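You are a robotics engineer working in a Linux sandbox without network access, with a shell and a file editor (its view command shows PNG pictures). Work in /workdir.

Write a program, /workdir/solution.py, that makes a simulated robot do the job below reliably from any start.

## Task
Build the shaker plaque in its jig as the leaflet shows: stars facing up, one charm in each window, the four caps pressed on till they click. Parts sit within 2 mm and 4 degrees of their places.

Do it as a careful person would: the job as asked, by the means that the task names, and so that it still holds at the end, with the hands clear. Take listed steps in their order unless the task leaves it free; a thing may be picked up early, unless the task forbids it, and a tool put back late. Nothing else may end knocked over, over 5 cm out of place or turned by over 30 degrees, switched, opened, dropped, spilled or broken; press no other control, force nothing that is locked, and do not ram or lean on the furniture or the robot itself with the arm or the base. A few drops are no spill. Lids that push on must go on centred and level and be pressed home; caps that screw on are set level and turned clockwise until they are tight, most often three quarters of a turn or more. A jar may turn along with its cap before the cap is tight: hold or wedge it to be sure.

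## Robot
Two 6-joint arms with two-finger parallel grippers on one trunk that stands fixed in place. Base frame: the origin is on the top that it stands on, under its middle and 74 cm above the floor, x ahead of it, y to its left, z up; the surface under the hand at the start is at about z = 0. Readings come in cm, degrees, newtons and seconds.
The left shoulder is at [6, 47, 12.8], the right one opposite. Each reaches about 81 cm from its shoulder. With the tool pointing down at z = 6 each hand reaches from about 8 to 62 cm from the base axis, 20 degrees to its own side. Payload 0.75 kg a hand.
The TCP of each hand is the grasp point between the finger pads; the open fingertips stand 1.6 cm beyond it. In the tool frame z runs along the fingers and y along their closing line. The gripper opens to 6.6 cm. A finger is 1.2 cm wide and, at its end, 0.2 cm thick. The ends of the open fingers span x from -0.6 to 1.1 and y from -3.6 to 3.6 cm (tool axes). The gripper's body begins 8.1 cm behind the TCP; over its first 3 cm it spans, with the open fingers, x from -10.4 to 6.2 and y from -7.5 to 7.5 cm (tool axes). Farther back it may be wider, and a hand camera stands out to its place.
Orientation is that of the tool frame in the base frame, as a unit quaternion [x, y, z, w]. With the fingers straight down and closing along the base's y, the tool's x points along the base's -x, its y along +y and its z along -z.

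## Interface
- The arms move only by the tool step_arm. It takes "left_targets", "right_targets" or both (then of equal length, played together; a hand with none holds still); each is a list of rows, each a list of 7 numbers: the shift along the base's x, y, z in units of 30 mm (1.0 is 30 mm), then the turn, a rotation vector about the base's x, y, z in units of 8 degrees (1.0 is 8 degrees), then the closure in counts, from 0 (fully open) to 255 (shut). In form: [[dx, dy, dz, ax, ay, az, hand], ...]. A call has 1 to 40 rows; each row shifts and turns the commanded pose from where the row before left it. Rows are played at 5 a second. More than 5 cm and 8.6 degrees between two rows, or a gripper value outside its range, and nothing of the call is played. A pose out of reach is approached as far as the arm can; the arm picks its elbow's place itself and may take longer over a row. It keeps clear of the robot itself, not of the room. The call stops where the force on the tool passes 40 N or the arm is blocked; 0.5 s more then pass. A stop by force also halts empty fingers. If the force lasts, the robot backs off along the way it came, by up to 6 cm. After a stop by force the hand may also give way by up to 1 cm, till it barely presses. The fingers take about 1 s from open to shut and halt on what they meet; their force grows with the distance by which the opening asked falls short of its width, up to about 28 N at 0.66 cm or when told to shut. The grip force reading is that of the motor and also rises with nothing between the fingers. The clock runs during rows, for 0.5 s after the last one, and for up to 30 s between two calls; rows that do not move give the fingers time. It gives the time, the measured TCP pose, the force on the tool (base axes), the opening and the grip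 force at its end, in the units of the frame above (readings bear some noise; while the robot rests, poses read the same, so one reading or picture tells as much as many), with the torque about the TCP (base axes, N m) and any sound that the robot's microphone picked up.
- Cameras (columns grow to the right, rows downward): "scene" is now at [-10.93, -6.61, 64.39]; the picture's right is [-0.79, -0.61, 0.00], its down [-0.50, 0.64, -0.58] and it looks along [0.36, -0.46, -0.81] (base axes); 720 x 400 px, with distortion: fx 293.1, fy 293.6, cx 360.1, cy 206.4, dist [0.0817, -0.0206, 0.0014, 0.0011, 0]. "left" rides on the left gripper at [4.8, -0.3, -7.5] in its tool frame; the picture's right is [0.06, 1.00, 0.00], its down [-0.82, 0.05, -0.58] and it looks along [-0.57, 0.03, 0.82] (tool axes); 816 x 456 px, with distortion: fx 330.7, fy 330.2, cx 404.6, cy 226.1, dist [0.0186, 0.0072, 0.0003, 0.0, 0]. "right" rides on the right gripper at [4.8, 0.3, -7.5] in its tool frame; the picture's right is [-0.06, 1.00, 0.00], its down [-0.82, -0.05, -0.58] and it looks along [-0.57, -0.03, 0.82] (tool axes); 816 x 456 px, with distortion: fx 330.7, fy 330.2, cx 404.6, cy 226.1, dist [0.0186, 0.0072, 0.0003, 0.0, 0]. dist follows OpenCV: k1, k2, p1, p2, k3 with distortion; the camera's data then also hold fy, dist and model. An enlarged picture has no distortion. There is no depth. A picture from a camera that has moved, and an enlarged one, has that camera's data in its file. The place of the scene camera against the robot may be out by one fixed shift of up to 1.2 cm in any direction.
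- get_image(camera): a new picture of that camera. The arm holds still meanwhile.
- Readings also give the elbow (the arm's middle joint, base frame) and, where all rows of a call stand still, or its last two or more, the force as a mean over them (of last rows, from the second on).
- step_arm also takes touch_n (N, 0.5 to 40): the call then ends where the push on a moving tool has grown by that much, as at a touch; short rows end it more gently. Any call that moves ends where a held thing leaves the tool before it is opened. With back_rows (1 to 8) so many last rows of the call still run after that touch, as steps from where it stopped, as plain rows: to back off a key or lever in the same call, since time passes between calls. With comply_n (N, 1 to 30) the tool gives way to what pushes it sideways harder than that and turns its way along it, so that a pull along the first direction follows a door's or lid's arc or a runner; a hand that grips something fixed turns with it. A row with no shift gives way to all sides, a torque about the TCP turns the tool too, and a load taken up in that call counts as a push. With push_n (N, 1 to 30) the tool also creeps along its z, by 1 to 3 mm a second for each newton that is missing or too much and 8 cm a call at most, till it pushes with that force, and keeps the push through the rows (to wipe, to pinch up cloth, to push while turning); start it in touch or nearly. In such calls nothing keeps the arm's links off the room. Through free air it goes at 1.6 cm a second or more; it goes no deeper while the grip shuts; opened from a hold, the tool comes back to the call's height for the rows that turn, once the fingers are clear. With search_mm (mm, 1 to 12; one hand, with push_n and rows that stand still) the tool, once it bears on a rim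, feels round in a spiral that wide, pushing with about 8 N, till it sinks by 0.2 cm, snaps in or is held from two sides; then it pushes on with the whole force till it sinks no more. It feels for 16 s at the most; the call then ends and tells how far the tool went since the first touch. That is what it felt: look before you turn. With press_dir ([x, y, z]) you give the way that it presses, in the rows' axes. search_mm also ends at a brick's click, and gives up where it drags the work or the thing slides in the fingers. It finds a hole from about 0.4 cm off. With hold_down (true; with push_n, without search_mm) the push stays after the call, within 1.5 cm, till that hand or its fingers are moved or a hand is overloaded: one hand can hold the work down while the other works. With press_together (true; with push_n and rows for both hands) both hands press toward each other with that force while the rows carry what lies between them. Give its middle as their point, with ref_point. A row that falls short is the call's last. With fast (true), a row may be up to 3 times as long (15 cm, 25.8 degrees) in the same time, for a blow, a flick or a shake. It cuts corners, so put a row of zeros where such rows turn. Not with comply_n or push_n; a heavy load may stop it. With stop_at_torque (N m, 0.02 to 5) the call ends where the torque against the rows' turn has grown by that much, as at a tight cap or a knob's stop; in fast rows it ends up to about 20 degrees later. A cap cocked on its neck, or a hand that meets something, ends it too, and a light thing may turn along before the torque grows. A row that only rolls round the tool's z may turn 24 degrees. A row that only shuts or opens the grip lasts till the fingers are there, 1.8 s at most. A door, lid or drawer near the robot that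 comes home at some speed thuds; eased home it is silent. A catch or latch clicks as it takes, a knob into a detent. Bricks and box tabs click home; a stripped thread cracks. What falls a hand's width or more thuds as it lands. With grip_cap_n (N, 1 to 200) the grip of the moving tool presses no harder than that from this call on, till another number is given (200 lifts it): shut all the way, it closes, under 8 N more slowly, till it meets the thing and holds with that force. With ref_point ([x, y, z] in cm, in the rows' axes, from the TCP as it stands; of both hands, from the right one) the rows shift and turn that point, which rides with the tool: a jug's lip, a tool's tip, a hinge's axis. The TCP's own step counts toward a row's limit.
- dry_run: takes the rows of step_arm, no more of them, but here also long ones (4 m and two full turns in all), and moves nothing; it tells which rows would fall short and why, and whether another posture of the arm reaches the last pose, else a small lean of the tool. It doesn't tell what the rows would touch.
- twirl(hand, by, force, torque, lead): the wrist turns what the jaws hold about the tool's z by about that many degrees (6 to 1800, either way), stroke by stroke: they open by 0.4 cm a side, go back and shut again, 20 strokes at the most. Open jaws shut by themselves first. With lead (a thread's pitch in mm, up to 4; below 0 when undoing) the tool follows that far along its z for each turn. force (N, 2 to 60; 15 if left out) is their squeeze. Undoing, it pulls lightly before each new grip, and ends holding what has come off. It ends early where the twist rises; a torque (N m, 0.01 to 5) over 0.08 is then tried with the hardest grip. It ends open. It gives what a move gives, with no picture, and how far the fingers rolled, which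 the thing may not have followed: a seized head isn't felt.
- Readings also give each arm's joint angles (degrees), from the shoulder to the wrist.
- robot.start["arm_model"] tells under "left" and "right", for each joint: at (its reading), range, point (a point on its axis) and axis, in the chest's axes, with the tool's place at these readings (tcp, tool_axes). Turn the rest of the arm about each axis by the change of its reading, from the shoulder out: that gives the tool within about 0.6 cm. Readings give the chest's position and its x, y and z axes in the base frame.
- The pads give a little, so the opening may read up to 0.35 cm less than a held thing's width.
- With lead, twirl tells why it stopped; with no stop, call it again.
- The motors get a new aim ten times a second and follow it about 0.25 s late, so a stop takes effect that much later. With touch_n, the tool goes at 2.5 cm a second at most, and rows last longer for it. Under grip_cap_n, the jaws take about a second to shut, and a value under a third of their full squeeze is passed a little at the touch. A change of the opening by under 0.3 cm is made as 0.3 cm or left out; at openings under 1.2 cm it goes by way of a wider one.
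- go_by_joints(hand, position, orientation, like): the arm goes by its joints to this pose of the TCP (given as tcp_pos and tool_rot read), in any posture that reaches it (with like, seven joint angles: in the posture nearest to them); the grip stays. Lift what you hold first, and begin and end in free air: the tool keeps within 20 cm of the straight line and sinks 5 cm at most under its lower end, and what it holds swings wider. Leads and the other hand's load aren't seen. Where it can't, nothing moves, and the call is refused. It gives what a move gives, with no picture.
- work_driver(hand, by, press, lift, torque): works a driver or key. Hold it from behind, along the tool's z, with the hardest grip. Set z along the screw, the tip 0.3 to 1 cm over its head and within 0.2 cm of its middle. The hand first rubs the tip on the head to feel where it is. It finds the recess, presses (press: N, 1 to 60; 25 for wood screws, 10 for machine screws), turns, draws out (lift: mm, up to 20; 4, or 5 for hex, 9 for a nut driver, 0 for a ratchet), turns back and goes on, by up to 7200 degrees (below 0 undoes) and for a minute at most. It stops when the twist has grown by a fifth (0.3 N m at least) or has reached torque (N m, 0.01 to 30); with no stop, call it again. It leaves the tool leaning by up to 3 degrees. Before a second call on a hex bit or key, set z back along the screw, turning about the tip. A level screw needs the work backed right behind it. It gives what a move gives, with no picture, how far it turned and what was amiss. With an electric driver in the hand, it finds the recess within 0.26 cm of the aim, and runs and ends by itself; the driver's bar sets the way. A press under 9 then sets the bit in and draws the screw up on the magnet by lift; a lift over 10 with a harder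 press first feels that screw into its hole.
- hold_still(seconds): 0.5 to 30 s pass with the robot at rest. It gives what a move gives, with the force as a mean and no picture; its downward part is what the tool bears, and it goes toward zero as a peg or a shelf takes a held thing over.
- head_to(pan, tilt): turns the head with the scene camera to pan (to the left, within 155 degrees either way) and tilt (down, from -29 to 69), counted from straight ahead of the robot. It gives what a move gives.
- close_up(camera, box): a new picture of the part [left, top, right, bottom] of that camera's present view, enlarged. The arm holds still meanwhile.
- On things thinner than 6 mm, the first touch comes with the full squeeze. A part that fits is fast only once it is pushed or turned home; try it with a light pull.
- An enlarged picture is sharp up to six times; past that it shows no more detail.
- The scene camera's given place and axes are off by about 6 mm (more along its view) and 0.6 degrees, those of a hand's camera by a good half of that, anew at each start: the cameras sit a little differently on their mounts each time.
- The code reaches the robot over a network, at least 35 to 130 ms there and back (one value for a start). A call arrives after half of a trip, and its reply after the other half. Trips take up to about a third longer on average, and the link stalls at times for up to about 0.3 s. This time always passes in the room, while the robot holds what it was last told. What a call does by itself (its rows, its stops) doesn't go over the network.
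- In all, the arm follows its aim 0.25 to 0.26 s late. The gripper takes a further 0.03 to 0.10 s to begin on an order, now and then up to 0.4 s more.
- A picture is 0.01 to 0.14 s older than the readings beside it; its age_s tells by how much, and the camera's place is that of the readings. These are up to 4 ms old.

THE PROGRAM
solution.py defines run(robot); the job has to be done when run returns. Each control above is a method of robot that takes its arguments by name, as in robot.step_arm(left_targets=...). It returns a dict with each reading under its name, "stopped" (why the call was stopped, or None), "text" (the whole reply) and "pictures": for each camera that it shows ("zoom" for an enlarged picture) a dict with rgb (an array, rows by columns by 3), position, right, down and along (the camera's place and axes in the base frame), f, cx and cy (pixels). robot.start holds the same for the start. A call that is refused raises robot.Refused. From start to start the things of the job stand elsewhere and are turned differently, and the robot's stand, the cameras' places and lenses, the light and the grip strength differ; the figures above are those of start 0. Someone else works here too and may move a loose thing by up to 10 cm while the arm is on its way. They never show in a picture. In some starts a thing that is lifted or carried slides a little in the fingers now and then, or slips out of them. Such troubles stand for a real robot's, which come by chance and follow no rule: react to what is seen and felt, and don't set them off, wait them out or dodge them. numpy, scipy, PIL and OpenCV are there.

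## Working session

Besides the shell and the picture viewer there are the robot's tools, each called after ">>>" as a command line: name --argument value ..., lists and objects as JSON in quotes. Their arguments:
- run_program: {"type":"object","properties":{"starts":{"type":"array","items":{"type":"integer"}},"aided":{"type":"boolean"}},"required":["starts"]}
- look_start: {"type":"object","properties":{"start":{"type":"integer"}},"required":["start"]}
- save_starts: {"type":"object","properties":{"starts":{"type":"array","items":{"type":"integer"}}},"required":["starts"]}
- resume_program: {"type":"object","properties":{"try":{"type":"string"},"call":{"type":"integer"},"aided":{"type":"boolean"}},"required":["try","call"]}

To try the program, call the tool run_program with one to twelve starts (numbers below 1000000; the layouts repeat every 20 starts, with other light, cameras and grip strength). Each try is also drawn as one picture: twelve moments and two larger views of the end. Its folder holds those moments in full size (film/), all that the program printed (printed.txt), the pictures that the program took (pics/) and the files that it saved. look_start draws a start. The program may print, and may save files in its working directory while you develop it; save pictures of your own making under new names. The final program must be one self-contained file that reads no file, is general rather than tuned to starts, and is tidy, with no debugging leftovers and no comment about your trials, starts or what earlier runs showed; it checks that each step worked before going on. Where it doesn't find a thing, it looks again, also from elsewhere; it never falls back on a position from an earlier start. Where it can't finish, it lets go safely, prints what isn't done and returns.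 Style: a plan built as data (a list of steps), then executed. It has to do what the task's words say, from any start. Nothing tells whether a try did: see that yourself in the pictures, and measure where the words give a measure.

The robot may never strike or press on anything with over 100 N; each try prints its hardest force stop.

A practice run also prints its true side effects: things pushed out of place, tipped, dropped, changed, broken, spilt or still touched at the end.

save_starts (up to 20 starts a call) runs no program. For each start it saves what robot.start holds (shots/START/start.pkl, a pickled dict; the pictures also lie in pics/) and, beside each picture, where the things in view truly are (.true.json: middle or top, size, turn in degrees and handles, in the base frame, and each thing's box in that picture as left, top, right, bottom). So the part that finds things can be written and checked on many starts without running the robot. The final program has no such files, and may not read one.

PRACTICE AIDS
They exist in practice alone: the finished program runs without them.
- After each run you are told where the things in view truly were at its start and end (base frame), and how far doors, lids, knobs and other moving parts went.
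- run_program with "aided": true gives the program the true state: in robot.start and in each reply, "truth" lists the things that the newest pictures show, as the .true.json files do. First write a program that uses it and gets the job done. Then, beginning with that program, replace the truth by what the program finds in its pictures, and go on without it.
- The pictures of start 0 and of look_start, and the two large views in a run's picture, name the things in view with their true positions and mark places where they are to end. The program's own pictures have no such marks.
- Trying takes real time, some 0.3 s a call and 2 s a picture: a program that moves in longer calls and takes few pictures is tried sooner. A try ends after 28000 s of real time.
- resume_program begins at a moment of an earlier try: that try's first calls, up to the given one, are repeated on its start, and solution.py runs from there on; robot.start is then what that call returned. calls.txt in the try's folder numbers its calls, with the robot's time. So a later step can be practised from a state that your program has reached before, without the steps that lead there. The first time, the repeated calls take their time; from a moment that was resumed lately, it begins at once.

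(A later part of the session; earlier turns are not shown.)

```bash
cd /workdir && cat src/3_arm.py
```

```text
# ---------------------------------------------------------------- the arm

JOINTS = [0, 1, 3, 4, 5, 6]     # waist, shoulder, elbow, forearm roll, wrist pitch, wrist roll
CAMERA_MOUNT = twist((4.795, 0.288, -7.491, -26.875, -28.52, 90.212))
HAND_IN_TOOL = shift(0.33, 0, 1.6)
FULL_OPENING, SHUT = 6.6, 255
SAG = np.array([0, 0.5, -0.2, 0, 0.7, 0])
RUN_UP = np.array([0.8, 1.9, 1.3, 1.4, -3.2, 1.2])
STICTION = np.array([0.12, 0, 0.33, 0.18, -0.29, 0.12])
STIFFNESS = np.array([43, 265, 227, 10, 37, 10])      # N m per radian
ASIDE = np.array([4, 22, 24, 0, 100, 4])
ELBOW_ROOM = 5.5        # how far the elbow may lean out to the side, where the wall is
ERROR_SPREAD = np.r_[1.5, 1.5, 0.5, 0.5, 0.5, 1.0, np.full(6, 2.5), 0.12, 0.12, 0.12, 0.5, 0.5, 0.5]


class Kinematics:
    def __init__(self, start, side):
        model, chest = start["arm_model"][side], np.array(start["chest position"])
        self.points = np.array(model["point"])[JOINTS] + chest
        self.axes = unit(np.array(model["axis"])[JOINTS])
        self.home = np.array(model["at"])[JOINTS]
        self.low, self.high = np.array(model["range"])[JOINTS].T
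        self.tool = pose(squared_up(model["tool_axes"]).T, model["tcp"] + chest)
        self.shoulder = self.points[1]

    def chain(self, joints):
        T, points, axes = np.eye(4), [], []
        for point, axis, angle in zip(self.points, self.axes, joints - self.home):
            points.append(apply(T, point))
            axes.append(T[:3, :3] @ axis)
            T = T @ shift(*point) @ turn(axis * angle) @ shift(*-point)
        return np.array(points), np.array(axes), T @ self.tool

    def forward(self, joints):
        return self.chain(joints)[2]

    def solve(self, target, joints):
        joints = np.array(joints, float)
        for _ in range(40):
            points, axes, tool = self.chain(joints)
            slopes = np.vstack([np.radians(np.cross(axes, tool[:3, 3] - points)).T, axes.T])
            step = np.linalg.solve(slopes.T @ slopes + 1e-4 * np.eye(6), slopes.T @ gap(target, tool))
            joints += step * min(1, 12 / (np.abs(step).max() + 1e-9))
            if np.abs(step).max() < 1e-3:
                break
        return joints

    def bearing(self, position):
        x, y = position[:2] - self.shoulder[:2]
        return np.degrees(np.arctan2(y, x))

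    def radius(self, position):
        return np.linalg.norm(position[:2] - self.shoulder[:2])


class Arm:
    """Moves the hand to true poses: it corrects for the readings' errors and for the joints' lag."""

    def __init__(self, robot, side):
        self.robot, self.side = robot, side
        self.kinematics = Kinematics(robot.start, side)
        self.errors = np.zeros(18)      # pose of the arm's foot, joint offsets, pose of the camera
        self.hand_in_camera = inverse(CAMERA_MOUNT) @ HAND_IN_TOOL
        self.finger_match = 0.0
        self.camera_biases = []
        self.sightings = []
        self.nudge = np.zeros(6)        # a correction that the next row takes along
        self.closure = 0.0
        self.clicks = 0
        self.read(robot.start)
        self.aim = self.joints

    def read(self, reply):
        side = self.side
        self.reply = reply
        self.tool = pose(Rotation.from_quat(reply[side + "_tool_rot"]).as_matrix(), reply[side + "_tcp_pos"])
        self.joints = self.kinematics.solve(self.tool, np.array(reply[side + "_joint angles"])[JOINTS])
        self.opening = reply[side + "_gripper_width"]
        self.squeeze = reply[side + "_grasp_force"]
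        self.force = np.array(reply[side + "_ft_force"])
        self.clicks += any(sound in str(reply.get("heard")) for sound in ("snap", "click"))

    # -- the calibrated model

    def camera_at(self, joints, errors=None):
        errors = self.errors if errors is None else errors
        foot = shift(*self.kinematics.shoulder)
        return (foot @ twist(errors[:6]) @ inverse(foot) @ self.kinematics.forward(joints + errors[6:12])
                @ CAMERA_MOUNT @ twist(errors[12:]))

    def hand_at(self, joints):
        return self.camera_at(joints) @ self.hand_in_camera

    @property
    def hand(self):
        return self.hand_at(self.joints)

    @property
    def goal(self):
        """Where the hand was last sent."""
        return self.hand_at(self.aim)

    def yaw_at(self, hand):
        """The hand's yaw, counted so that the wrist does not pass its stop."""
        bearing = self.kinematics.bearing(hand[:3, 3])
        return bearing + wrap(np.degrees(np.arctan2(-hand[0, 1], hand[1, 1])) - bearing)

    def joints_for(self, hand, near=None):
        if near is None:
            bearing = self.kinematics.bearing(hand[:3, 3])
            near = np.array([bearing, 5, 100, 0, 70, bearing - self.yaw_at(hand)])
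            near[[0, 5]] *= self.kinematics.axes[0, 2], 1
        foot = shift(*self.kinematics.shoulder)
        tool = (foot @ inverse(twist(self.errors[:6])) @ inverse(foot) @ hand
                @ inverse(CAMERA_MOUNT @ twist(self.errors[12:]) @ self.hand_in_camera))
        return self.kinematics.solve(tool, near + self.errors[6:12]) - self.errors[6:12]

    def elbow_is_clear(self, hand):
        elbow = self.kinematics.chain(self.joints_for(hand))[0][2]
        return abs(elbow[1]) < abs(self.kinematics.shoulder[1]) + ELBOW_ROOM

    def reaches(self, hand, least_bend=33):
        joints = self.joints_for(hand)
        return ((joints > self.kinematics.low + 6).all() and (joints < self.kinematics.high - 6).all()
                and joints[2] > least_bend and joints[4] > 12 and self.elbow_is_clear(hand)
                and np.abs(gap(self.hand_at(joints), hand)).max() < 0.05)

    def calibrate(self, joints, seen, known, covariance):
        """Takes in that a thing whose pose is known was seen at another pose from these joint angles."""
        doubt = covariance + np.diag(np.square([0.015] * 3 + [0.05] * 3))
        weights = np.linalg.cholesky(np.linalg.inv(doubt)).T
        self.sightings.append((joints, inverse(self.camera_at(joints)) @ seen, known, weights))
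        mount = gap(inverse(CAMERA_MOUNT) @ HAND_IN_TOOL @ inverse(self.hand_in_camera))

        def misfit(errors):
            misses = [w @ gap(inverse(T) @ self.camera_at(q, errors) @ local) for q, local, T, w in self.sightings]
            return np.concatenate(misses + [(errors - np.r_[np.zeros(12), mount]) / ERROR_SPREAD])

        self.errors = least_squares(misfit, self.errors, loss="soft_l1", f_scale=2, diff_step=None).x

    # -- moving

    def rows(self, aims, closures):
        tools = [self.kinematics.forward(aim - SAG) for aim in [self.aim, *aims]]
        steps = np.array([gap(b, a) for a, b in zip(tools, tools[1:])])
        steps[0] += self.nudge
        return np.c_[steps / (3, 3, 3, 8, 8, 8), closures].tolist()

    def play(self, aims, closures=None):
        """Sends joint aims as rows."""
        closures = [self.closure] * len(aims) if closures is None else closures
        for first in range(0, len(aims), 40):
            rows = self.rows(aims[first:first + 40], closures[first:first + 40])
            self.read(self.robot.step_arm(**{self.side + "_targets": rows}))
            short = re.search(r"out of reach.*?row (\d+)", self.reply["text"])
            last = first + (int(short.group(1)) if short else len(rows)) - 1
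            self.aim, self.closure, self.nudge = np.array(aims[last]), closures[last], np.zeros(6)
            if self.reply["stopped"]:
                self.aim, self.nudge = self.joints, gap(self.kinematics.forward(self.joints - SAG), self.tool)
                raise Setback(f"the arm stopped: {self.reply['stopped']}")
            if short:
                raise Setback("the arm cannot reach that far")

    def swing_aside(self):
        """Raises the outstretched arm and swings it to the front; from straight, its elbow may not bend."""
        self.aim = np.array(self.reply[self.side + "_joint angles"])[JOINTS]
        raised_up = np.r_[self.aim[0], ASIDE[1:5], self.aim[5]]
        self.play([*np.linspace(self.aim, raised_up, 16)[1:], *np.linspace(raised_up, ASIDE, 24), ASIDE])

    def lifted(self, hand, z=0.0):
        """The pose at least this high, moved towards the middle of the arm's range if it is out of reach."""
        hand = shift(z=max(z - hand[2, 3], 0)) @ hand
        outward = heading(self.kinematics.bearing(hand[:3, 3]))
        while not 30 < (radius := self.kinematics.radius(hand[:3, 3])) < 45 and not self.reaches(hand, 28):
            hand = shift(*outward * np.sign(38 - radius)) @ hand
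        return hand

    def may_go(self, hand):
        """Whether the arm reaches a pose from above and stays clear of the robot, with some room to spare."""
        if not self.reaches(hand) or not self.elbow_is_clear(shift(z=8) @ hand):
            return False
        inward = shift(*-0.6 * heading(self.kinematics.bearing(hand[:3, 3])))
        way = self.way(self.goal, self.lifted(hand, hand[2, 3] + 8), 100, 200) + [inward @ hand]
        rows = self.rows([self.joints_for(T) for T in way], [self.closure] * len(way))
        text = self.robot.dry_run(**{self.side + "_targets": rows})["text"]
        if "fall short" in text: note("   dry", len(rows), text)
        return "fall short" not in text or f"row {len(rows)}" not in text

    def way(self, start, end, speed, spin=35.0):
        """Hand poses, a row apart, with a gentle start and stop, in a straight line that bends round the arm's foot."""
        ends = start[:3, 3], end[:3, 3]
        yaws = self.yaw_at(start), self.yaw_at(end)
        leans = [gap(inverse(pointing_down(T[:3, 3], yaw)) @ T)[3:] for T, yaw in zip((start, end), yaws)]
        seconds = max(np.linalg.norm(ends[1] - ends[0]) / speed,
                      (abs(yaws[1] - yaws[0]) + np.linalg.norm(leans[1] - leans[0])) / spin)
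        count = int(seconds * 5 * 1.25) + 2
        pace = np.minimum(np.minimum(np.arange(count) + 0.5, np.arange(count)[::-1] + 0.5), max(count / 6, 0.5))
        nearest = min(24, *map(self.kinematics.radius, ends))
        poses = []
        for share in np.cumsum(pace) / pace.sum():
            position, yaw, lean = (a + share * (b - a) for a, b in (ends, yaws, leans))
            position += max(nearest - self.kinematics.radius(position), 0) * heading(self.kinematics.bearing(position))
            poses.append(pointing_down(position, yaw) @ turn(lean))
        return poses

    def move(self, *targets, speed=12.0):
        joints, start, aims = self.aim, self.goal, []
        for target in targets:
            for hand in self.way(start, target, speed):
                joints = self.joints_for(hand, joints)
                aims.append(joints)
            start = target
        self.play(aims + aims[-1:] * 2)

    def rise(self, z, speed=8.0):
        if self.goal[2, 3] < z - 0.1:
            self.move(self.lifted(self.goal, z), speed=speed)

    def travel(self, target, height, speed=12.0):
        """Goes to a pose, crossing the table no lower than this height."""
        start, stops = self.goal, []
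        if distance(start, target) > 1.5 or abs(self.yaw_at(start) - self.yaw_at(target)) > 10:
            stops = [self.lifted(T, height) for T in (start, target) if T[2, 3] < height - 0.2]
        self.move(*stops, target, speed=speed)
        if np.linalg.norm(gap(self.hand, target)[:3]) > 3:
            self.aim = self.joints
            raise Setback("the arm did not get there")

    def off_course(self, target, span=0.0):
        """How far sinking would take the hand past a pose, and points that far along the hand's x."""
        probes = np.array([(-span, 0, 0), (span, 0, 0)])
        misses = apply(self.hand, probes) - apply(target, probes)
        slope = self.shoulder_slope()[:3]
        return np.linalg.norm(misses - misses[:, 2:] * slope / slope[2], axis=1).max()

    def settle(self, target, tolerance, span=0.0, tries=14):
        """Brings the hand onto a pose in free air, ready to sink from there.

        The joints stick, so each try comes in from above and from the same side, leaves all joints but
        the shoulder free of strain, and corrects the miss of the try before. The first try stays higher.
        """
        run_up = [STICTION - RUN_UP * share for share in np.r_[0.5, 1, 1, np.linspace(0.88, 0, 8), 0]]
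        for attempt in range(tries):
            goal = target if attempt or abs(self.hand[2, 3] - target[2, 3]) < 0.3 else shift(z=0.8) @ target
            joints = self.joints_for(goal, self.joints)
            self.play([joints + offset for offset in run_up + [0, 0]])
            miss, off = gap(self.hand, goal), self.off_course(goal, span)
            note("   try", miss, off)
            if np.abs(miss).max() > 4 or (miss[2] > 0.15 and self.force[2] > 6):
                raise Setback("something is in the way of the hand")
            level = abs(miss[2]) + span * np.radians(np.linalg.norm(miss[3:5])) < 0.18
            if goal is target and level and off < tolerance * (1 + attempt / tries):
                return
            self.nudge = gap(self.kinematics.forward(joints), self.tool) * max(0.75 ** attempt, 0.4)
        if off > 4 * tolerance or abs(miss[2]) > 0.5:
            raise Setback("the hand did not line up")

    def sink(self, depth):
        """Lowers the hand by the shoulder alone, so that the other joints stay where they stick."""
        step = np.eye(6)[1] * depth / -self.shoulder_slope()[2]
        count = max(int(abs(depth) / 0.08), 2)
        self.play([self.aim + step * share for share in np.r_[np.arange(1, count + 1) / count, 1]])

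    def shoulder_slope(self, joints=None):
        joints = self.joints if joints is None else joints
        return gap(self.hand_at(joints + np.eye(6)[1]), self.hand_at(joints))

    def over(self, target, height):
        """The pose from which sinking by this height leads onto the target."""
        joints = self.joints_for(target)
        return self.hand_at(joints + np.eye(6)[1] * height / self.shoulder_slope(joints)[2])

    def sink_to(self, z):
        """Sinks to a height without forcing the way, and returns how far above it the hand stays."""
        force = self.force[2]
        for most in (2.0, 0.2):
            if self.hand[2, 3] - z > 0.06 and self.force[2] < force + 5:
                self.sink(min(self.hand[2, 3] - z, most))
        return self.hand[2, 3] - z

    def press(self, forces):
        """Pushes straight down with these forces in turn until something clicks, then eases off."""
        points, axes, _ = self.kinematics.chain(self.joints + self.errors[6:12])
        levers = np.cross(axes, self.hand[:3, 3] - points)[:, 2] / 100
        rest, per_newton, clicks = self.aim, np.degrees(-levers / STIFFNESS), self.clicks
        for force in forces:
            self.play([rest + per_newton * force] * 3)
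            note("   press", force, self.hand[:3, 3], self.force, self.clicks)
            if self.clicks > clicks or self.force[2] > 34:
                break
        self.play([rest + per_newton * force * share for share in (0.7, 0.4, 0.15, 0.15)])

    def drag(self, change):
        """Slides the fingertips, which bear lightly on something, by this level change of pose."""
        level = np.array([1, 1, 0, 0, 0, 1])
        start, goal, rest = self.hand, self.goal, self.aim
        wanted, asked = gap(change @ start, start) * level, np.zeros(6)

        def aim_at(offset):
            return self.joints_for(shift(*offset[:3]) @ pose(turn(offset[3:])[:3, :3] @ goal[:3, :3], goal[:3, 3]), rest)

        for _ in range(12):
            left = wanted - gap(self.hand, start) * level
            note("   drag", left, asked, self.force, self.hand[2, 3])
            if np.linalg.norm(left[:2]) < 0.05 and abs(left[5]) < 1:
                break
            asked += left * min(0.7, 0.35 / (np.linalg.norm(left[:2]) + 1e-6), 12 / (abs(left[5]) + 1e-6))
            if np.linalg.norm(asked[:2] - wanted[:2] + left[:2]) > 1.5:
                break
            self.play([aim_at(asked)] * 2)
        self.play([aim_at(gap(self.hand, start) * level)] * 2)

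    def set_opening(self, opening, rows=3):
        closure = SHUT * (1 - np.clip(opening, 0, FULL_OPENING) / FULL_OPENING)
        closures = list(np.linspace(self.closure, closure, rows + 1)[1:]) + [closure]
        self.play([self.aim] * len(closures), closures)

    # -- looking

    def find_fingers(self, view):
        """Learns where the fully open fingers are in front of the camera, if this view is the best so far."""
        starts = [None] + [(x, y, z, 0, 0, 0) for x in (-0.6, 0.6) for y in (-0.6, 0.6) for z in (-0.6, 0.6)]
        fit = fit_pose([view], lambda eye: finger_edges(eye, FULL_OPENING),
                       view.pose @ inverse(CAMERA_MOUNT) @ HAND_IN_TOOL, [0.5] * 3 + [0.3] * 3,
                       (1.0, 0.7, 0.4, 0.2, 0.1, 0.06), starts)
        if fit.agreement[0] > self.finger_match:
            self.finger_match, self.hand_in_camera = fit.agreement[0], inverse(view.pose) @ fit.poses[0]

    def view(self, picture, find_fingers=False):
        tool = camera_pose(picture) @ inverse(CAMERA_MOUNT)
        self.camera_biases.append(gap(self.tool, tool))
        bias = np.median(self.camera_biases, axis=0)
        tool = pose(turn(bias[3:])[:3, :3] @ tool[:3, :3], tool[:3, 3] + bias[:3])
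        joints = self.kinematics.solve(tool, self.joints)
        view = View(picture, self.camera_at(joints))
        if find_fingers:
            self.find_fingers(view)
        view.joints, view.hand = joints, self.hand_at(joints)
        for hull in FINGER_HULLS:
            for side in (1, -1):
                view.cover(apply(view.hand, (hull + (0, self.opening / 2, 0)) * (1, side, 1)), 0.08)
        return view

    def look(self, find_fingers=False):
        return self.view(self.robot.get_image(camera=self.side)["pictures"][self.side], find_fingers)

    def zoom(self, wide, points):
        return self.view(self.robot.close_up(camera=self.side, box=wide.box(points))["pictures"]["zoom"])
```

```bash
cd /workdir && sed -n 1,400p src/4_job.py
```

```text
# ---------------------------------------------------------------- the plaque in its jig

CHARMS = {STAR: -4, HEART: 0, DISC: 4}      # where each one's window is along the plaque
POST_PLAY = (-0.1, -0.05, 0, 0.05, 0.1)


class Plaque:
    """What has been built so far."""

    def __init__(self, jig):
        self.jig = self.back = jig
        self.layers = []
        self.caps = []

    @property
    def top(self):
        return BACK_TOP + sum(layer.height for layer in self.layers)

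    def seat(self, layer):
        return self.back @ shift(z=seat_height(layer))

    def ground(self, points, margin=0.0):
        """The height of the table, the jig or the plaque under these points; margin widens all that stands up."""
        x, y = np.abs(apply(inverse(self.back), points)[:, :2]).T
        z = np.where((x < 10 + margin) & (y < 4 + margin), JIG_TOP, 0.0)
        z[(x < 8 + margin) & (y < 2.5 + margin)] = self.top
        if self.layers[-1:] in ([SPACER], [FRONT]):
            z[np.maximum(np.minimum(x, np.abs(x - 4)), y) < WINDOW / 2 - margin] -= self.layers[-1].height
        z[np.hypot(x - POSTS[-1, 0], y - POSTS[-1, 1]) < POST_RADIUS + margin] = POST_TOP
        for cap in self.caps:
            z[np.linalg.norm(points[:, :2] - cap[:2, 3], axis=1) < CAP.radius + margin] = self.top + CAP.height
        return z

    def clash(self, points):
        """How deep these points go into the table, the jig or the plaque."""
        return max((self.ground(points, 0.1) - points[:, 2]).max(), 0)

    def may_bear(self, part, place, slack):
        """Whether a loose part could lie like this."""
        middle = part.middle(place)[None]
        if middle[0, 2] < self.ground(middle, -0.5)[0] - slack:
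            return False
        lowest = apply(place, part.corners())[:, 2].min()
        return lowest > -slack and (part.is_layer or lowest < self.ground(middle, part.radius + 0.3)[0] + slack)

    def fit(self, views, guess, spread, reaches):
        """Fits the jig and the plaque's back, which has a little play in it."""
        def place(values):
            jig = guess @ twist(values[:6])
            return [jig, jig @ flat(values[6], values[7], 0, values[8])]

        shapes = [lambda eye: jig_edges(eye, self.top), lambda eye: post_edges(eye, self.top)]
        return fit_edges(views, shapes, place, np.r_[spread, 0.05, 0.05, 0.3], reaches)

    def seated_pose(self, layer, views):
        """Where a layer on the posts is, as these views show it."""
        fit = fit_pose(views, layer.edges, self.seat(layer), (0.2, 0.2, 0.1, 0.15, 0.15, 0.4),
                       (0.35, 0.22, 0.12, 0.06))
        note("seated", fit.agreement, fit.values)
        return fit.poses[0] if fit.agreement[0] > 0.5 else self.seat(layer)

    def post_tip(self, index, views):
        """The tip of a post, as a wide and an enlarged view show it."""
        post = self.seated_pose(FRONT, views) @ shift(*POSTS[index], -seat_height(FRONT))
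        fit = fit_pose(views[1:], lambda eye: post_edges(eye, self.top, [(0, 0)]), post,
                       (0.1, 0.1, 0.01, 0.01, 0.01, 0.01), (0.06, 0.04, 0.03),
                       [(x, y, 0, 0, 0, 0) for x in POST_PLAY for y in POST_PLAY])
        note("post", fit.agreement, fit.values)
        return (fit.poses[0] if fit.agreement[0] > 0.6 else post) @ shift(z=POST_TOP)

    def is_seated(self, layer, sighting):
        miss = gap(aligned(layer, sighting.place, self.seat(layer)), self.seat(layer))
        note("laid", miss)
        if np.abs(miss[:2]).max() > 0.5 or miss[2] > 0.25 or np.abs(miss[3:]).max() > 2:
            return False
        rims = apply(self.back, [(x, y, 0) for x in np.arange(-6, 6.1, 0.5) for y in (-2.05, 2.05)])
        note("tint", np.median(sighting.chart.values(sighting.chart.red, rims)))
        return layer is not PANE or np.median(sighting.chart.values(sighting.chart.red, rims)) < -0.02


def aligned(part, place, like):
    """The place, turned by one of the part's symmetries to come nearest to another pose."""
    turned = wrap(yaw_of(inverse(place) @ like))
    return place @ turn((0, 0, part.symmetry * round(turned / part.symmetry) if part.symmetry else turned))


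def tumbles(part):
    """The ways in which a dropped part may have turned about its middle."""
    if part.is_layer:
        turns = [(roll, pitch, 0) for roll in (0, -22, 22, -45, 45) for pitch in (0, -8, 8)]
    elif part is CAP:
        turns = [(0, 0, 0), (180, 0, 0)] + [tilt * heading(yaw) for tilt in (90, 140) for yaw in range(0, 360, 30)]
    else:
        turns = [(0, 0, 0)] + [22 * heading(yaw) for yaw in range(0, 360, 45)]
    return [shift(z=part.height / 2) @ turn(vector) @ shift(z=-part.height / 2) for vector in turns]


# ---------------------------------------------------------------- grips

@dataclass(eq=False)
class Grip:
    """A way to hold a part."""
    width: float
    hand: np.ndarray    # the hand's pose in the part's axes
    cost: float = 0.0
    slack: float = 0.35     # how much narrower the part may turn out to be

    @property
    def opening(self):
        return min(self.width + 1.6, FULL_OPENING)


def tip_drop(lean):
    """How far the lower corner of a leaning fingertip lies under its middle."""
    return 0.5 * abs(np.sin(np.radians(lean)))


LEANS = (0, 10, 20, 30, 42, -10, -20, -30)
SETTING_LEANS = range(-24, 49, 6)
ROUND = range(0, 360, 15)
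ACROSS = [Grip(5.0, pointing_down((0, 0, 0.05), yaw)) for yaw in (0, 180)]
GRIPS = {
    BOARD: ACROSS,
    SPACER: [Grip(4.8, pointing_down((0, 0, 0.4), yaw, lean)) for yaw in (-90, 90) for lean in (0, -10, -20)],
    PANE: ACROSS,
    FRONT: ACROSS,
    STAR: [Grip(2.25, pointing_down(0.165 * heading(yaw + 90) + 0.55 * UP, yaw + flip, lean))
           for yaw in range(0, 360, 72) for flip in (0, 180) for lean in LEANS],
    HEART: [Grip(2.08, pointing_down((0, 0, 0.55), yaw, lean)) for yaw in (0, 180) for lean in LEANS]
           + [Grip(2.3, pointing_down((0, 0.4, 0.55), yaw, lean), 60) for yaw in (-90, 90) for lean in LEANS],
    DISC: [Grip(2.3, pointing_down((0, 0, 0.55), yaw, lean)) for yaw in ROUND for lean in LEANS],
    CAP: [Grip(1.44, pointing_down((0, 0, depth + tip_drop(lean)), yaw, lean), cost)
          for yaw in ROUND for lean in LEANS for depth, cost in ((0.15, 0), (0.55, 50))],
}
GRIPPER_BODY = np.array([(x, side * y, z) for side in (-1, 1)
                         for x, y, z in ((0, 7.5, -9.7), (-10.4, 3, -9.7), (6.2, 3, -9.7), (0, 5.8, -5))])
FINGER_ROOM = np.array([(x, y, 0) for x in np.linspace(-1.1, 0.9, 6) for y in np.linspace(0.3, 2, 6)])


def is_toppled(place):
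    return tilt_of(place) > 50


def toppled_grips(place):
    """Grips on a cap that is not upright; the cheap ones lean so that the wrist can then stand it up."""
    middle = apply(place, (0, 0, 0.55))
    to_top = np.degrees(np.arctan2(place[1, 2], place[0, 2]))
    grips = []
    for yaw, lean in product(ROUND, LEANS):
        hand = inverse(place) @ pointing_down(middle, to_top + yaw, lean) @ shift(z=0.3)
        width = np.ptp(apply(inverse(hand), CAP.corners())[:, 1])
        tilt = min(tilt_of(pointing_down(middle, 0, other) @ inverse(hand)) for other in SETTING_LEANS)
        grips.append(Grip(1.7, hand, 6 * max(tilt, 20) + 300 * max(width - 2 * CAP.radius, 0), slack=0.7))
    return grips


def gripper_points(width, opening):
    """Points of the gripper's body, and of the space that the fingers sweep between these openings."""
    finger = np.array([(x, y, -h) for h in (0, 0.4, 0.8, 1.3, 2, 3, 4)
                       for x in np.linspace(-0.5 - 0.4 * h, 0.5 + 0.19 * h, 5)
                       for y in np.linspace(width / 2 + 0.11 * h, opening / 2 + 0.2 + 0.46 * h, 5)])
    return np.vstack([finger, finger * (1, -1, 1), GRIPPER_BODY])


@dataclass
class Sighting:
    """A part as the hand camera saw it, with a chart of what else lies round it."""
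    place: np.ndarray
    views: list = None
    chart: Chart = None
    clutter: np.ndarray = None

    def crowding(self, hand, width):
        """The share of the room for the fingers that other things take up."""
        if self.chart is None:
            return 0.0
        finger = FINGER_ROOM + (0, width / 2, 0)
        return self.chart.values(self.clutter, apply(hand, np.vstack([finger, finger * (1, -1, 1)]))).mean()


@dataclass
class Load:
    """A part in the fingers."""
    part: Part
    grip: Grip
    held: np.ndarray        # its pose in the hand's frame
    origin: np.ndarray      # where it was picked up


# ---------------------------------------------------------------- the job

TRAVEL_HEIGHT = 8.0
CARRY_HEIGHT = POST_TOP + 1.5
PARKED = pointing_down((29, -46, 29), 0)
CALIBRATION_POSES = (   # where the fingertips are from the jig's middle; the hand's yaw and lean
    ((0, -7, 15), 90, 0), ((0, -6, 8), 90, 0), ((3, -6, 10), 130, 0), ((-3, -3, 10), 45, 0), ((0, 0, 9), 0, 0),
    ((-4, 0, 14), 0, 15), ((0, 7, 9), -70, 0),
)
LOOKOUTS = ((28, -30, 90), (24, -24, 0), (28, -45, 0), (22, -14, 90), (34, -12, 45), (18, -26, 90), (32, -40, -45),
            (34, -18, 170), (30, -12, -70))
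OTHER_HEIGHTS = (0.0, 0.7, 1.5, 2.3, 3.2, 4.0, 4.7)
ATTEMPTS = 9


def viewpoint(part, place, yaw):
    """A hand pose from which the camera sees the whole of a long part."""
    behind = -((apply(place, part.corners()) - place[:3, 3]) @ heading(yaw)).min()
    height = max(TRAVEL_HEIGHT, place[2, 3] + 6)
    return pointing_down(place[:3, 3] * (1, 1, 0) - max(behind - 3.8, 0) * heading(yaw) + height * UP, yaw)


class Job:
    def __init__(self, robot):
        self.robot = robot
        self.arm = Arm(robot, "right")
        self.room = self.plaque = None
        self.leads = {}         # for each part, the places at which it may lie
        self.load = None
        self.blocked = []       # hand poses at which the fingers came down on something
        self.clicks_before = 0

    # -- getting ready

    def clear_view(self):
        """Takes the left arm away if it reaches over the table, and parks the right one."""
        left = Arm(self.robot, "left")
        left.read(self.arm.reply)
        if left.tool[1, 3] < 30:
            left.swing_aside()
        if left.tool[1, 3] < 30:
            raise Setback("the left arm is in the way")
        self.park()

    def park(self):
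        self.arm.travel(PARKED, 16, speed=16)

    def survey(self):
        views = head_views(self.robot)
        self.room = Room(views)
        self.plaque = Plaque(self.room.jig)
        for part in GRIPS:
            self.leads[part] = self.spot(views, part, len(POSTS) if part is CAP else 1)

    def calibrate(self):
        arm, jig = self.arm, self.plaque.jig
        for offset, yaw, lean in CALIBRATION_POSES:
            arm.travel(pointing_down(jig[:3, 3] + offset, yaw, lean), TRAVEL_HEIGHT)
            view = arm.look(find_fingers=True)
            chart = Chart([view], jig[:2, 3] - 16, jig[:2, 3] + 16, JIG_TOP, 5)
            _, guess = chart.find(JIG, yaw_of(jig) + np.arange(-10, 11, 2))[0]
            fit = self.plaque.fit([view], guess, (0.7, 0.7, 0.7, 3, 3, 3), (1.2, 0.8, 0.5, 0.3, 0.15, 0.1))
            note("calib", fit.agreement, gap(fit.poses[0], jig), fit.values[6:], arm.finger_match)
            if fit.agreement[0] > 0.5:
                arm.calibrate(view.joints, fit.poses[0], jig, np.linalg.inv(fit.information)[:6, :6])
        note("errors", arm.errors)
        if len(arm.sightings) < 5 or arm.finger_match < 0.6:
            raise Setback("the hand camera does not make out the jig and the fingers")

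    # -- looking at parts

    def lookalikes(self, chart, part):
        """A mask of the cells taken up by known things that could pass for a loose part."""
        mask = np.zeros(chart.seen.shape, bool)
        if part is CAP:
            for place in self.plaque.caps:
                mask |= chart.shadow(CAP, place, 0.3)
            for place in [] if self.plaque.layers else self.leads[STAR]:
                mask |= chart.shadow(STAR, place, 0.3)
        return mask

    def spot(self, views, part, count):
        """The places at which a part most likely shows in these views of the table."""
        chart = table_chart(views, part)
        found = chart.find(part, count=count, ignore=self.room.big_things(chart) | self.lookalikes(chart, part))
        note("spot", part.name, [(round(s, 2), T[:2, 3].round(1).tolist(), round(yaw_of(T))) for s, T in found])
        likely = max(0.12 if part.is_layer else 0.3, 0.5 * found[0][0])
        return [place for score, place in found if score > likely]

    def measure(self, part, guess):
        """Looks for a part near a place from where the hand is. Returns a Sighting, or None."""
        arm = self.arm
        wide = arm.look()
        reach = part.radius + (4 if part.is_layer else 3)

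        def by_colour(z):
            chart = Chart([wide], guess[:2, 3] - reach, guess[:2, 3] + reach, z + part.height,
                          6 if part.is_layer else 16)
            return chart, *chart.find(part, ignore=self.lookalikes(chart, part))[0]

        def by_edges(starts, spread):
            fits = [fit_pose(views[-1:], part.edges, T, spread, (0.5, 0.3, 0.15, 0.08, 0.04)) for T in starts]
            return [fit for fit in fits if self.plaque.may_bear(part, fit.poses[0], 0.4)]

        chart, score, seen = by_colour(guess[2, 3])
        if score < 0.05:
            return None
        views = [wide] if part.is_layer else [wide, arm.zoom(wide, apply(seen, part.corners() * 1.8))]
        fits = by_edges([seen, guess], (0.3, 0.3, 0.165, 0.3, 0.3, 4))
        if not any(fit.agreement[0] > (0.9 if part is CAP else 0.78) for fit in fits):
            places = [by_colour(z)[2] for z in OTHER_HEIGHTS]
            if part.is_layer and distance(guess, self.plaque.back) < 4:
                places += [self.plaque.back @ shift(z=z) for z in OTHER_HEIGHTS]
            starts = [guess] + [place @ tumble for place in places for tumble in tumbles(part)]
            others = by_edges([T for T in starts if self.plaque.may_bear(part, T, 0.8)], (0.4, 0.4, 0.5, 9, 9, 6))
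            fits += [fit for fit in others if all(fit.agreement[0] > plain.agreement[0] + 0.06 for plain in fits)]
        fit = max(fits, key=lambda fit: fit.agreement[0], default=None)
        if fit: note("measure", part.name, score, fit.agreement, len(fits), fit.poses[0][:3, 3], yaw_of(fit.poses[0]), tilt_of(fit.poses[0]))
        if fit is None or fit.agreement[0] < 0.6:
            return None
        place = fit.poses[0]
        if part is CAP and not is_toppled(place) and shows_bore(views[-1], face := place @ shift(z=CAP.profile[1][1])):
            place = face @ FLIP
        place = aligned(part, level(place) if tilt_of(place) < 2 else place, guess)
        clutter = chart.seen & ((chart.vividness > 0.15) | (chart.light > 0.3)) & ~chart.shadow(part, place, 0.3)
        return Sighting(place, views, chart, clutter & ~chart.shadow(JIG, self.plaque.jig, 0.3))

    def scout(self, part, x, y, yaw):
        """The places at which the hand camera sees a part from high over the table, the nearest first."""
        self.arm.travel(self.arm.lifted(pointing_down((x, y, 17), yaw)), TRAVEL_HEIGHT)
        ahead = shift(x, y) @ shift(*7 * heading(yaw))
        return sorted(self.spot([self.arm.look()], part, 3 if part is CAP else 1), key=lambda T: distance(T, ahead))

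    def places_to_look(self, part):
        """Yields where a part may be: where it was last seen, round there, as the head sees it, anywhere."""
        leads = self.leads[part]
        while leads:
            last = leads.pop(0)
            yield last
            yaw = self.arm.kinematics.bearing(last[:3, 3])
            yield from (T for T in self.scout(part, *(last[:3, 3] - 7 * heading(yaw))[:2], yaw) if distance(T, last) < 14)
        self.park()
        yield from self.spot(head_views(self.robot), part, 1 if part.is_layer else 4)
        for lookout in LOOKOUTS:
            yield from self.scout(part, *lookout)

    def go_and_measure(self, part, guess):
        arm = self.arm
        guess = guess if part.is_layer else level(guess)
        grip = self.choose_grip(part, Sighting(level(guess)))
        if grip is None:
            return None
        hand = level(guess) @ grip.hand
        lookout = viewpoint(part, guess, arm.yaw_at(hand)) if part.is_layer else hand @ shift(z=-7.5)
        arm.travel(arm.lifted(lookout), TRAVEL_HEIGHT)
        return self.measure(part, guess)

    def find(self, part):
        """Goes over a loose part and measures it."""
        for guess in self.places_to_look(part):
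            sighting = self.go_and_measure(part, guess)
            if sighting and part.is_layer and np.linalg.norm(gap(sighting.place, guess)[:3]) > 2:
                sighting = self.go_and_measure(part, sighting.place)
            if sighting:
                self.leads[part] = [sighting.place] + [T for T in self.leads[part] if distance(T, sighting.place) > 2]
                return sighting
        raise Setback(f"the {part.name} is nowhere to be seen within reach")

    def look_again(self, part):
        """Measures a part at the place where it was last seen or put."""
        sighting = self.measure(part, self.leads[part][0])
        if sighting is None:
            raise Setback(f"the {part.name} is not where it should be")
        self.leads[part][0] = sighting.place
        return sighting

    def look_at_posts(self, yaw):
        arm, plaque = self.arm, self.plaque
        arm.travel(viewpoint(JIG, plaque.jig, yaw), TRAVEL_HEIGHT)
        wide = arm.look()
        ends = [apply(plaque.jig, raised(rectangle(5, 9, x), 3)) for x in (-8, 8)]
        views = [wide] + [arm.zoom(wide, end) for end in ends]
        fit = plaque.fit(views, plaque.jig, (0.1, 0.1, 0.1, 0.2, 0.2, 0.3), (0.3, 0.15, 0.08, 0.05))
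        note("posts", fit.agreement, fit.values)
        if fit.agreement.min() > 0.4:
            plaque.back = fit.poses[1]

    def look_past_load(self, around):
        """A wide and an enlarged view, without the parts that the load hides."""
        wide = self.arm.look()
        views = [wide, self.arm.zoom(wide, around)]
        for view in views:
            view.cover(apply(view.hand @ self.load.held, self.load.part.corners()), 0.05)
        return views

    def in_hand(self):
        """Measures the part in the fingers. Returns how far it has moved since it was last measured."""
        arm, load = self.arm, self.load
        part = load.part
        wide = arm.look()
        guess = wide.hand @ load.held
        if part.is_layer:
            spread = (0.3, 0.2, 0.15, 1.5, 2, 1.5)
            ends = [apply(guess, raised(rectangle(6, 6.5, x), 0)) for x in (-6, 6)]
            views = [wide] + [arm.zoom(wide, end) for end in ends if wide.shows(wide.pixels(end)).any()
                              and apply(inverse(wide.hand), end)[:, 0].mean() < 4]
        else:
            spread = (0.15, 0.15, 0.1, 1.5, 1.5, 0.01) if part is CAP else (0.15, 0.15, 0.08, 0.5, 0.5, 6)
            views = [arm.zoom(wide, apply(guess, part.corners() * 1.7))]

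        def settled(fit):
```

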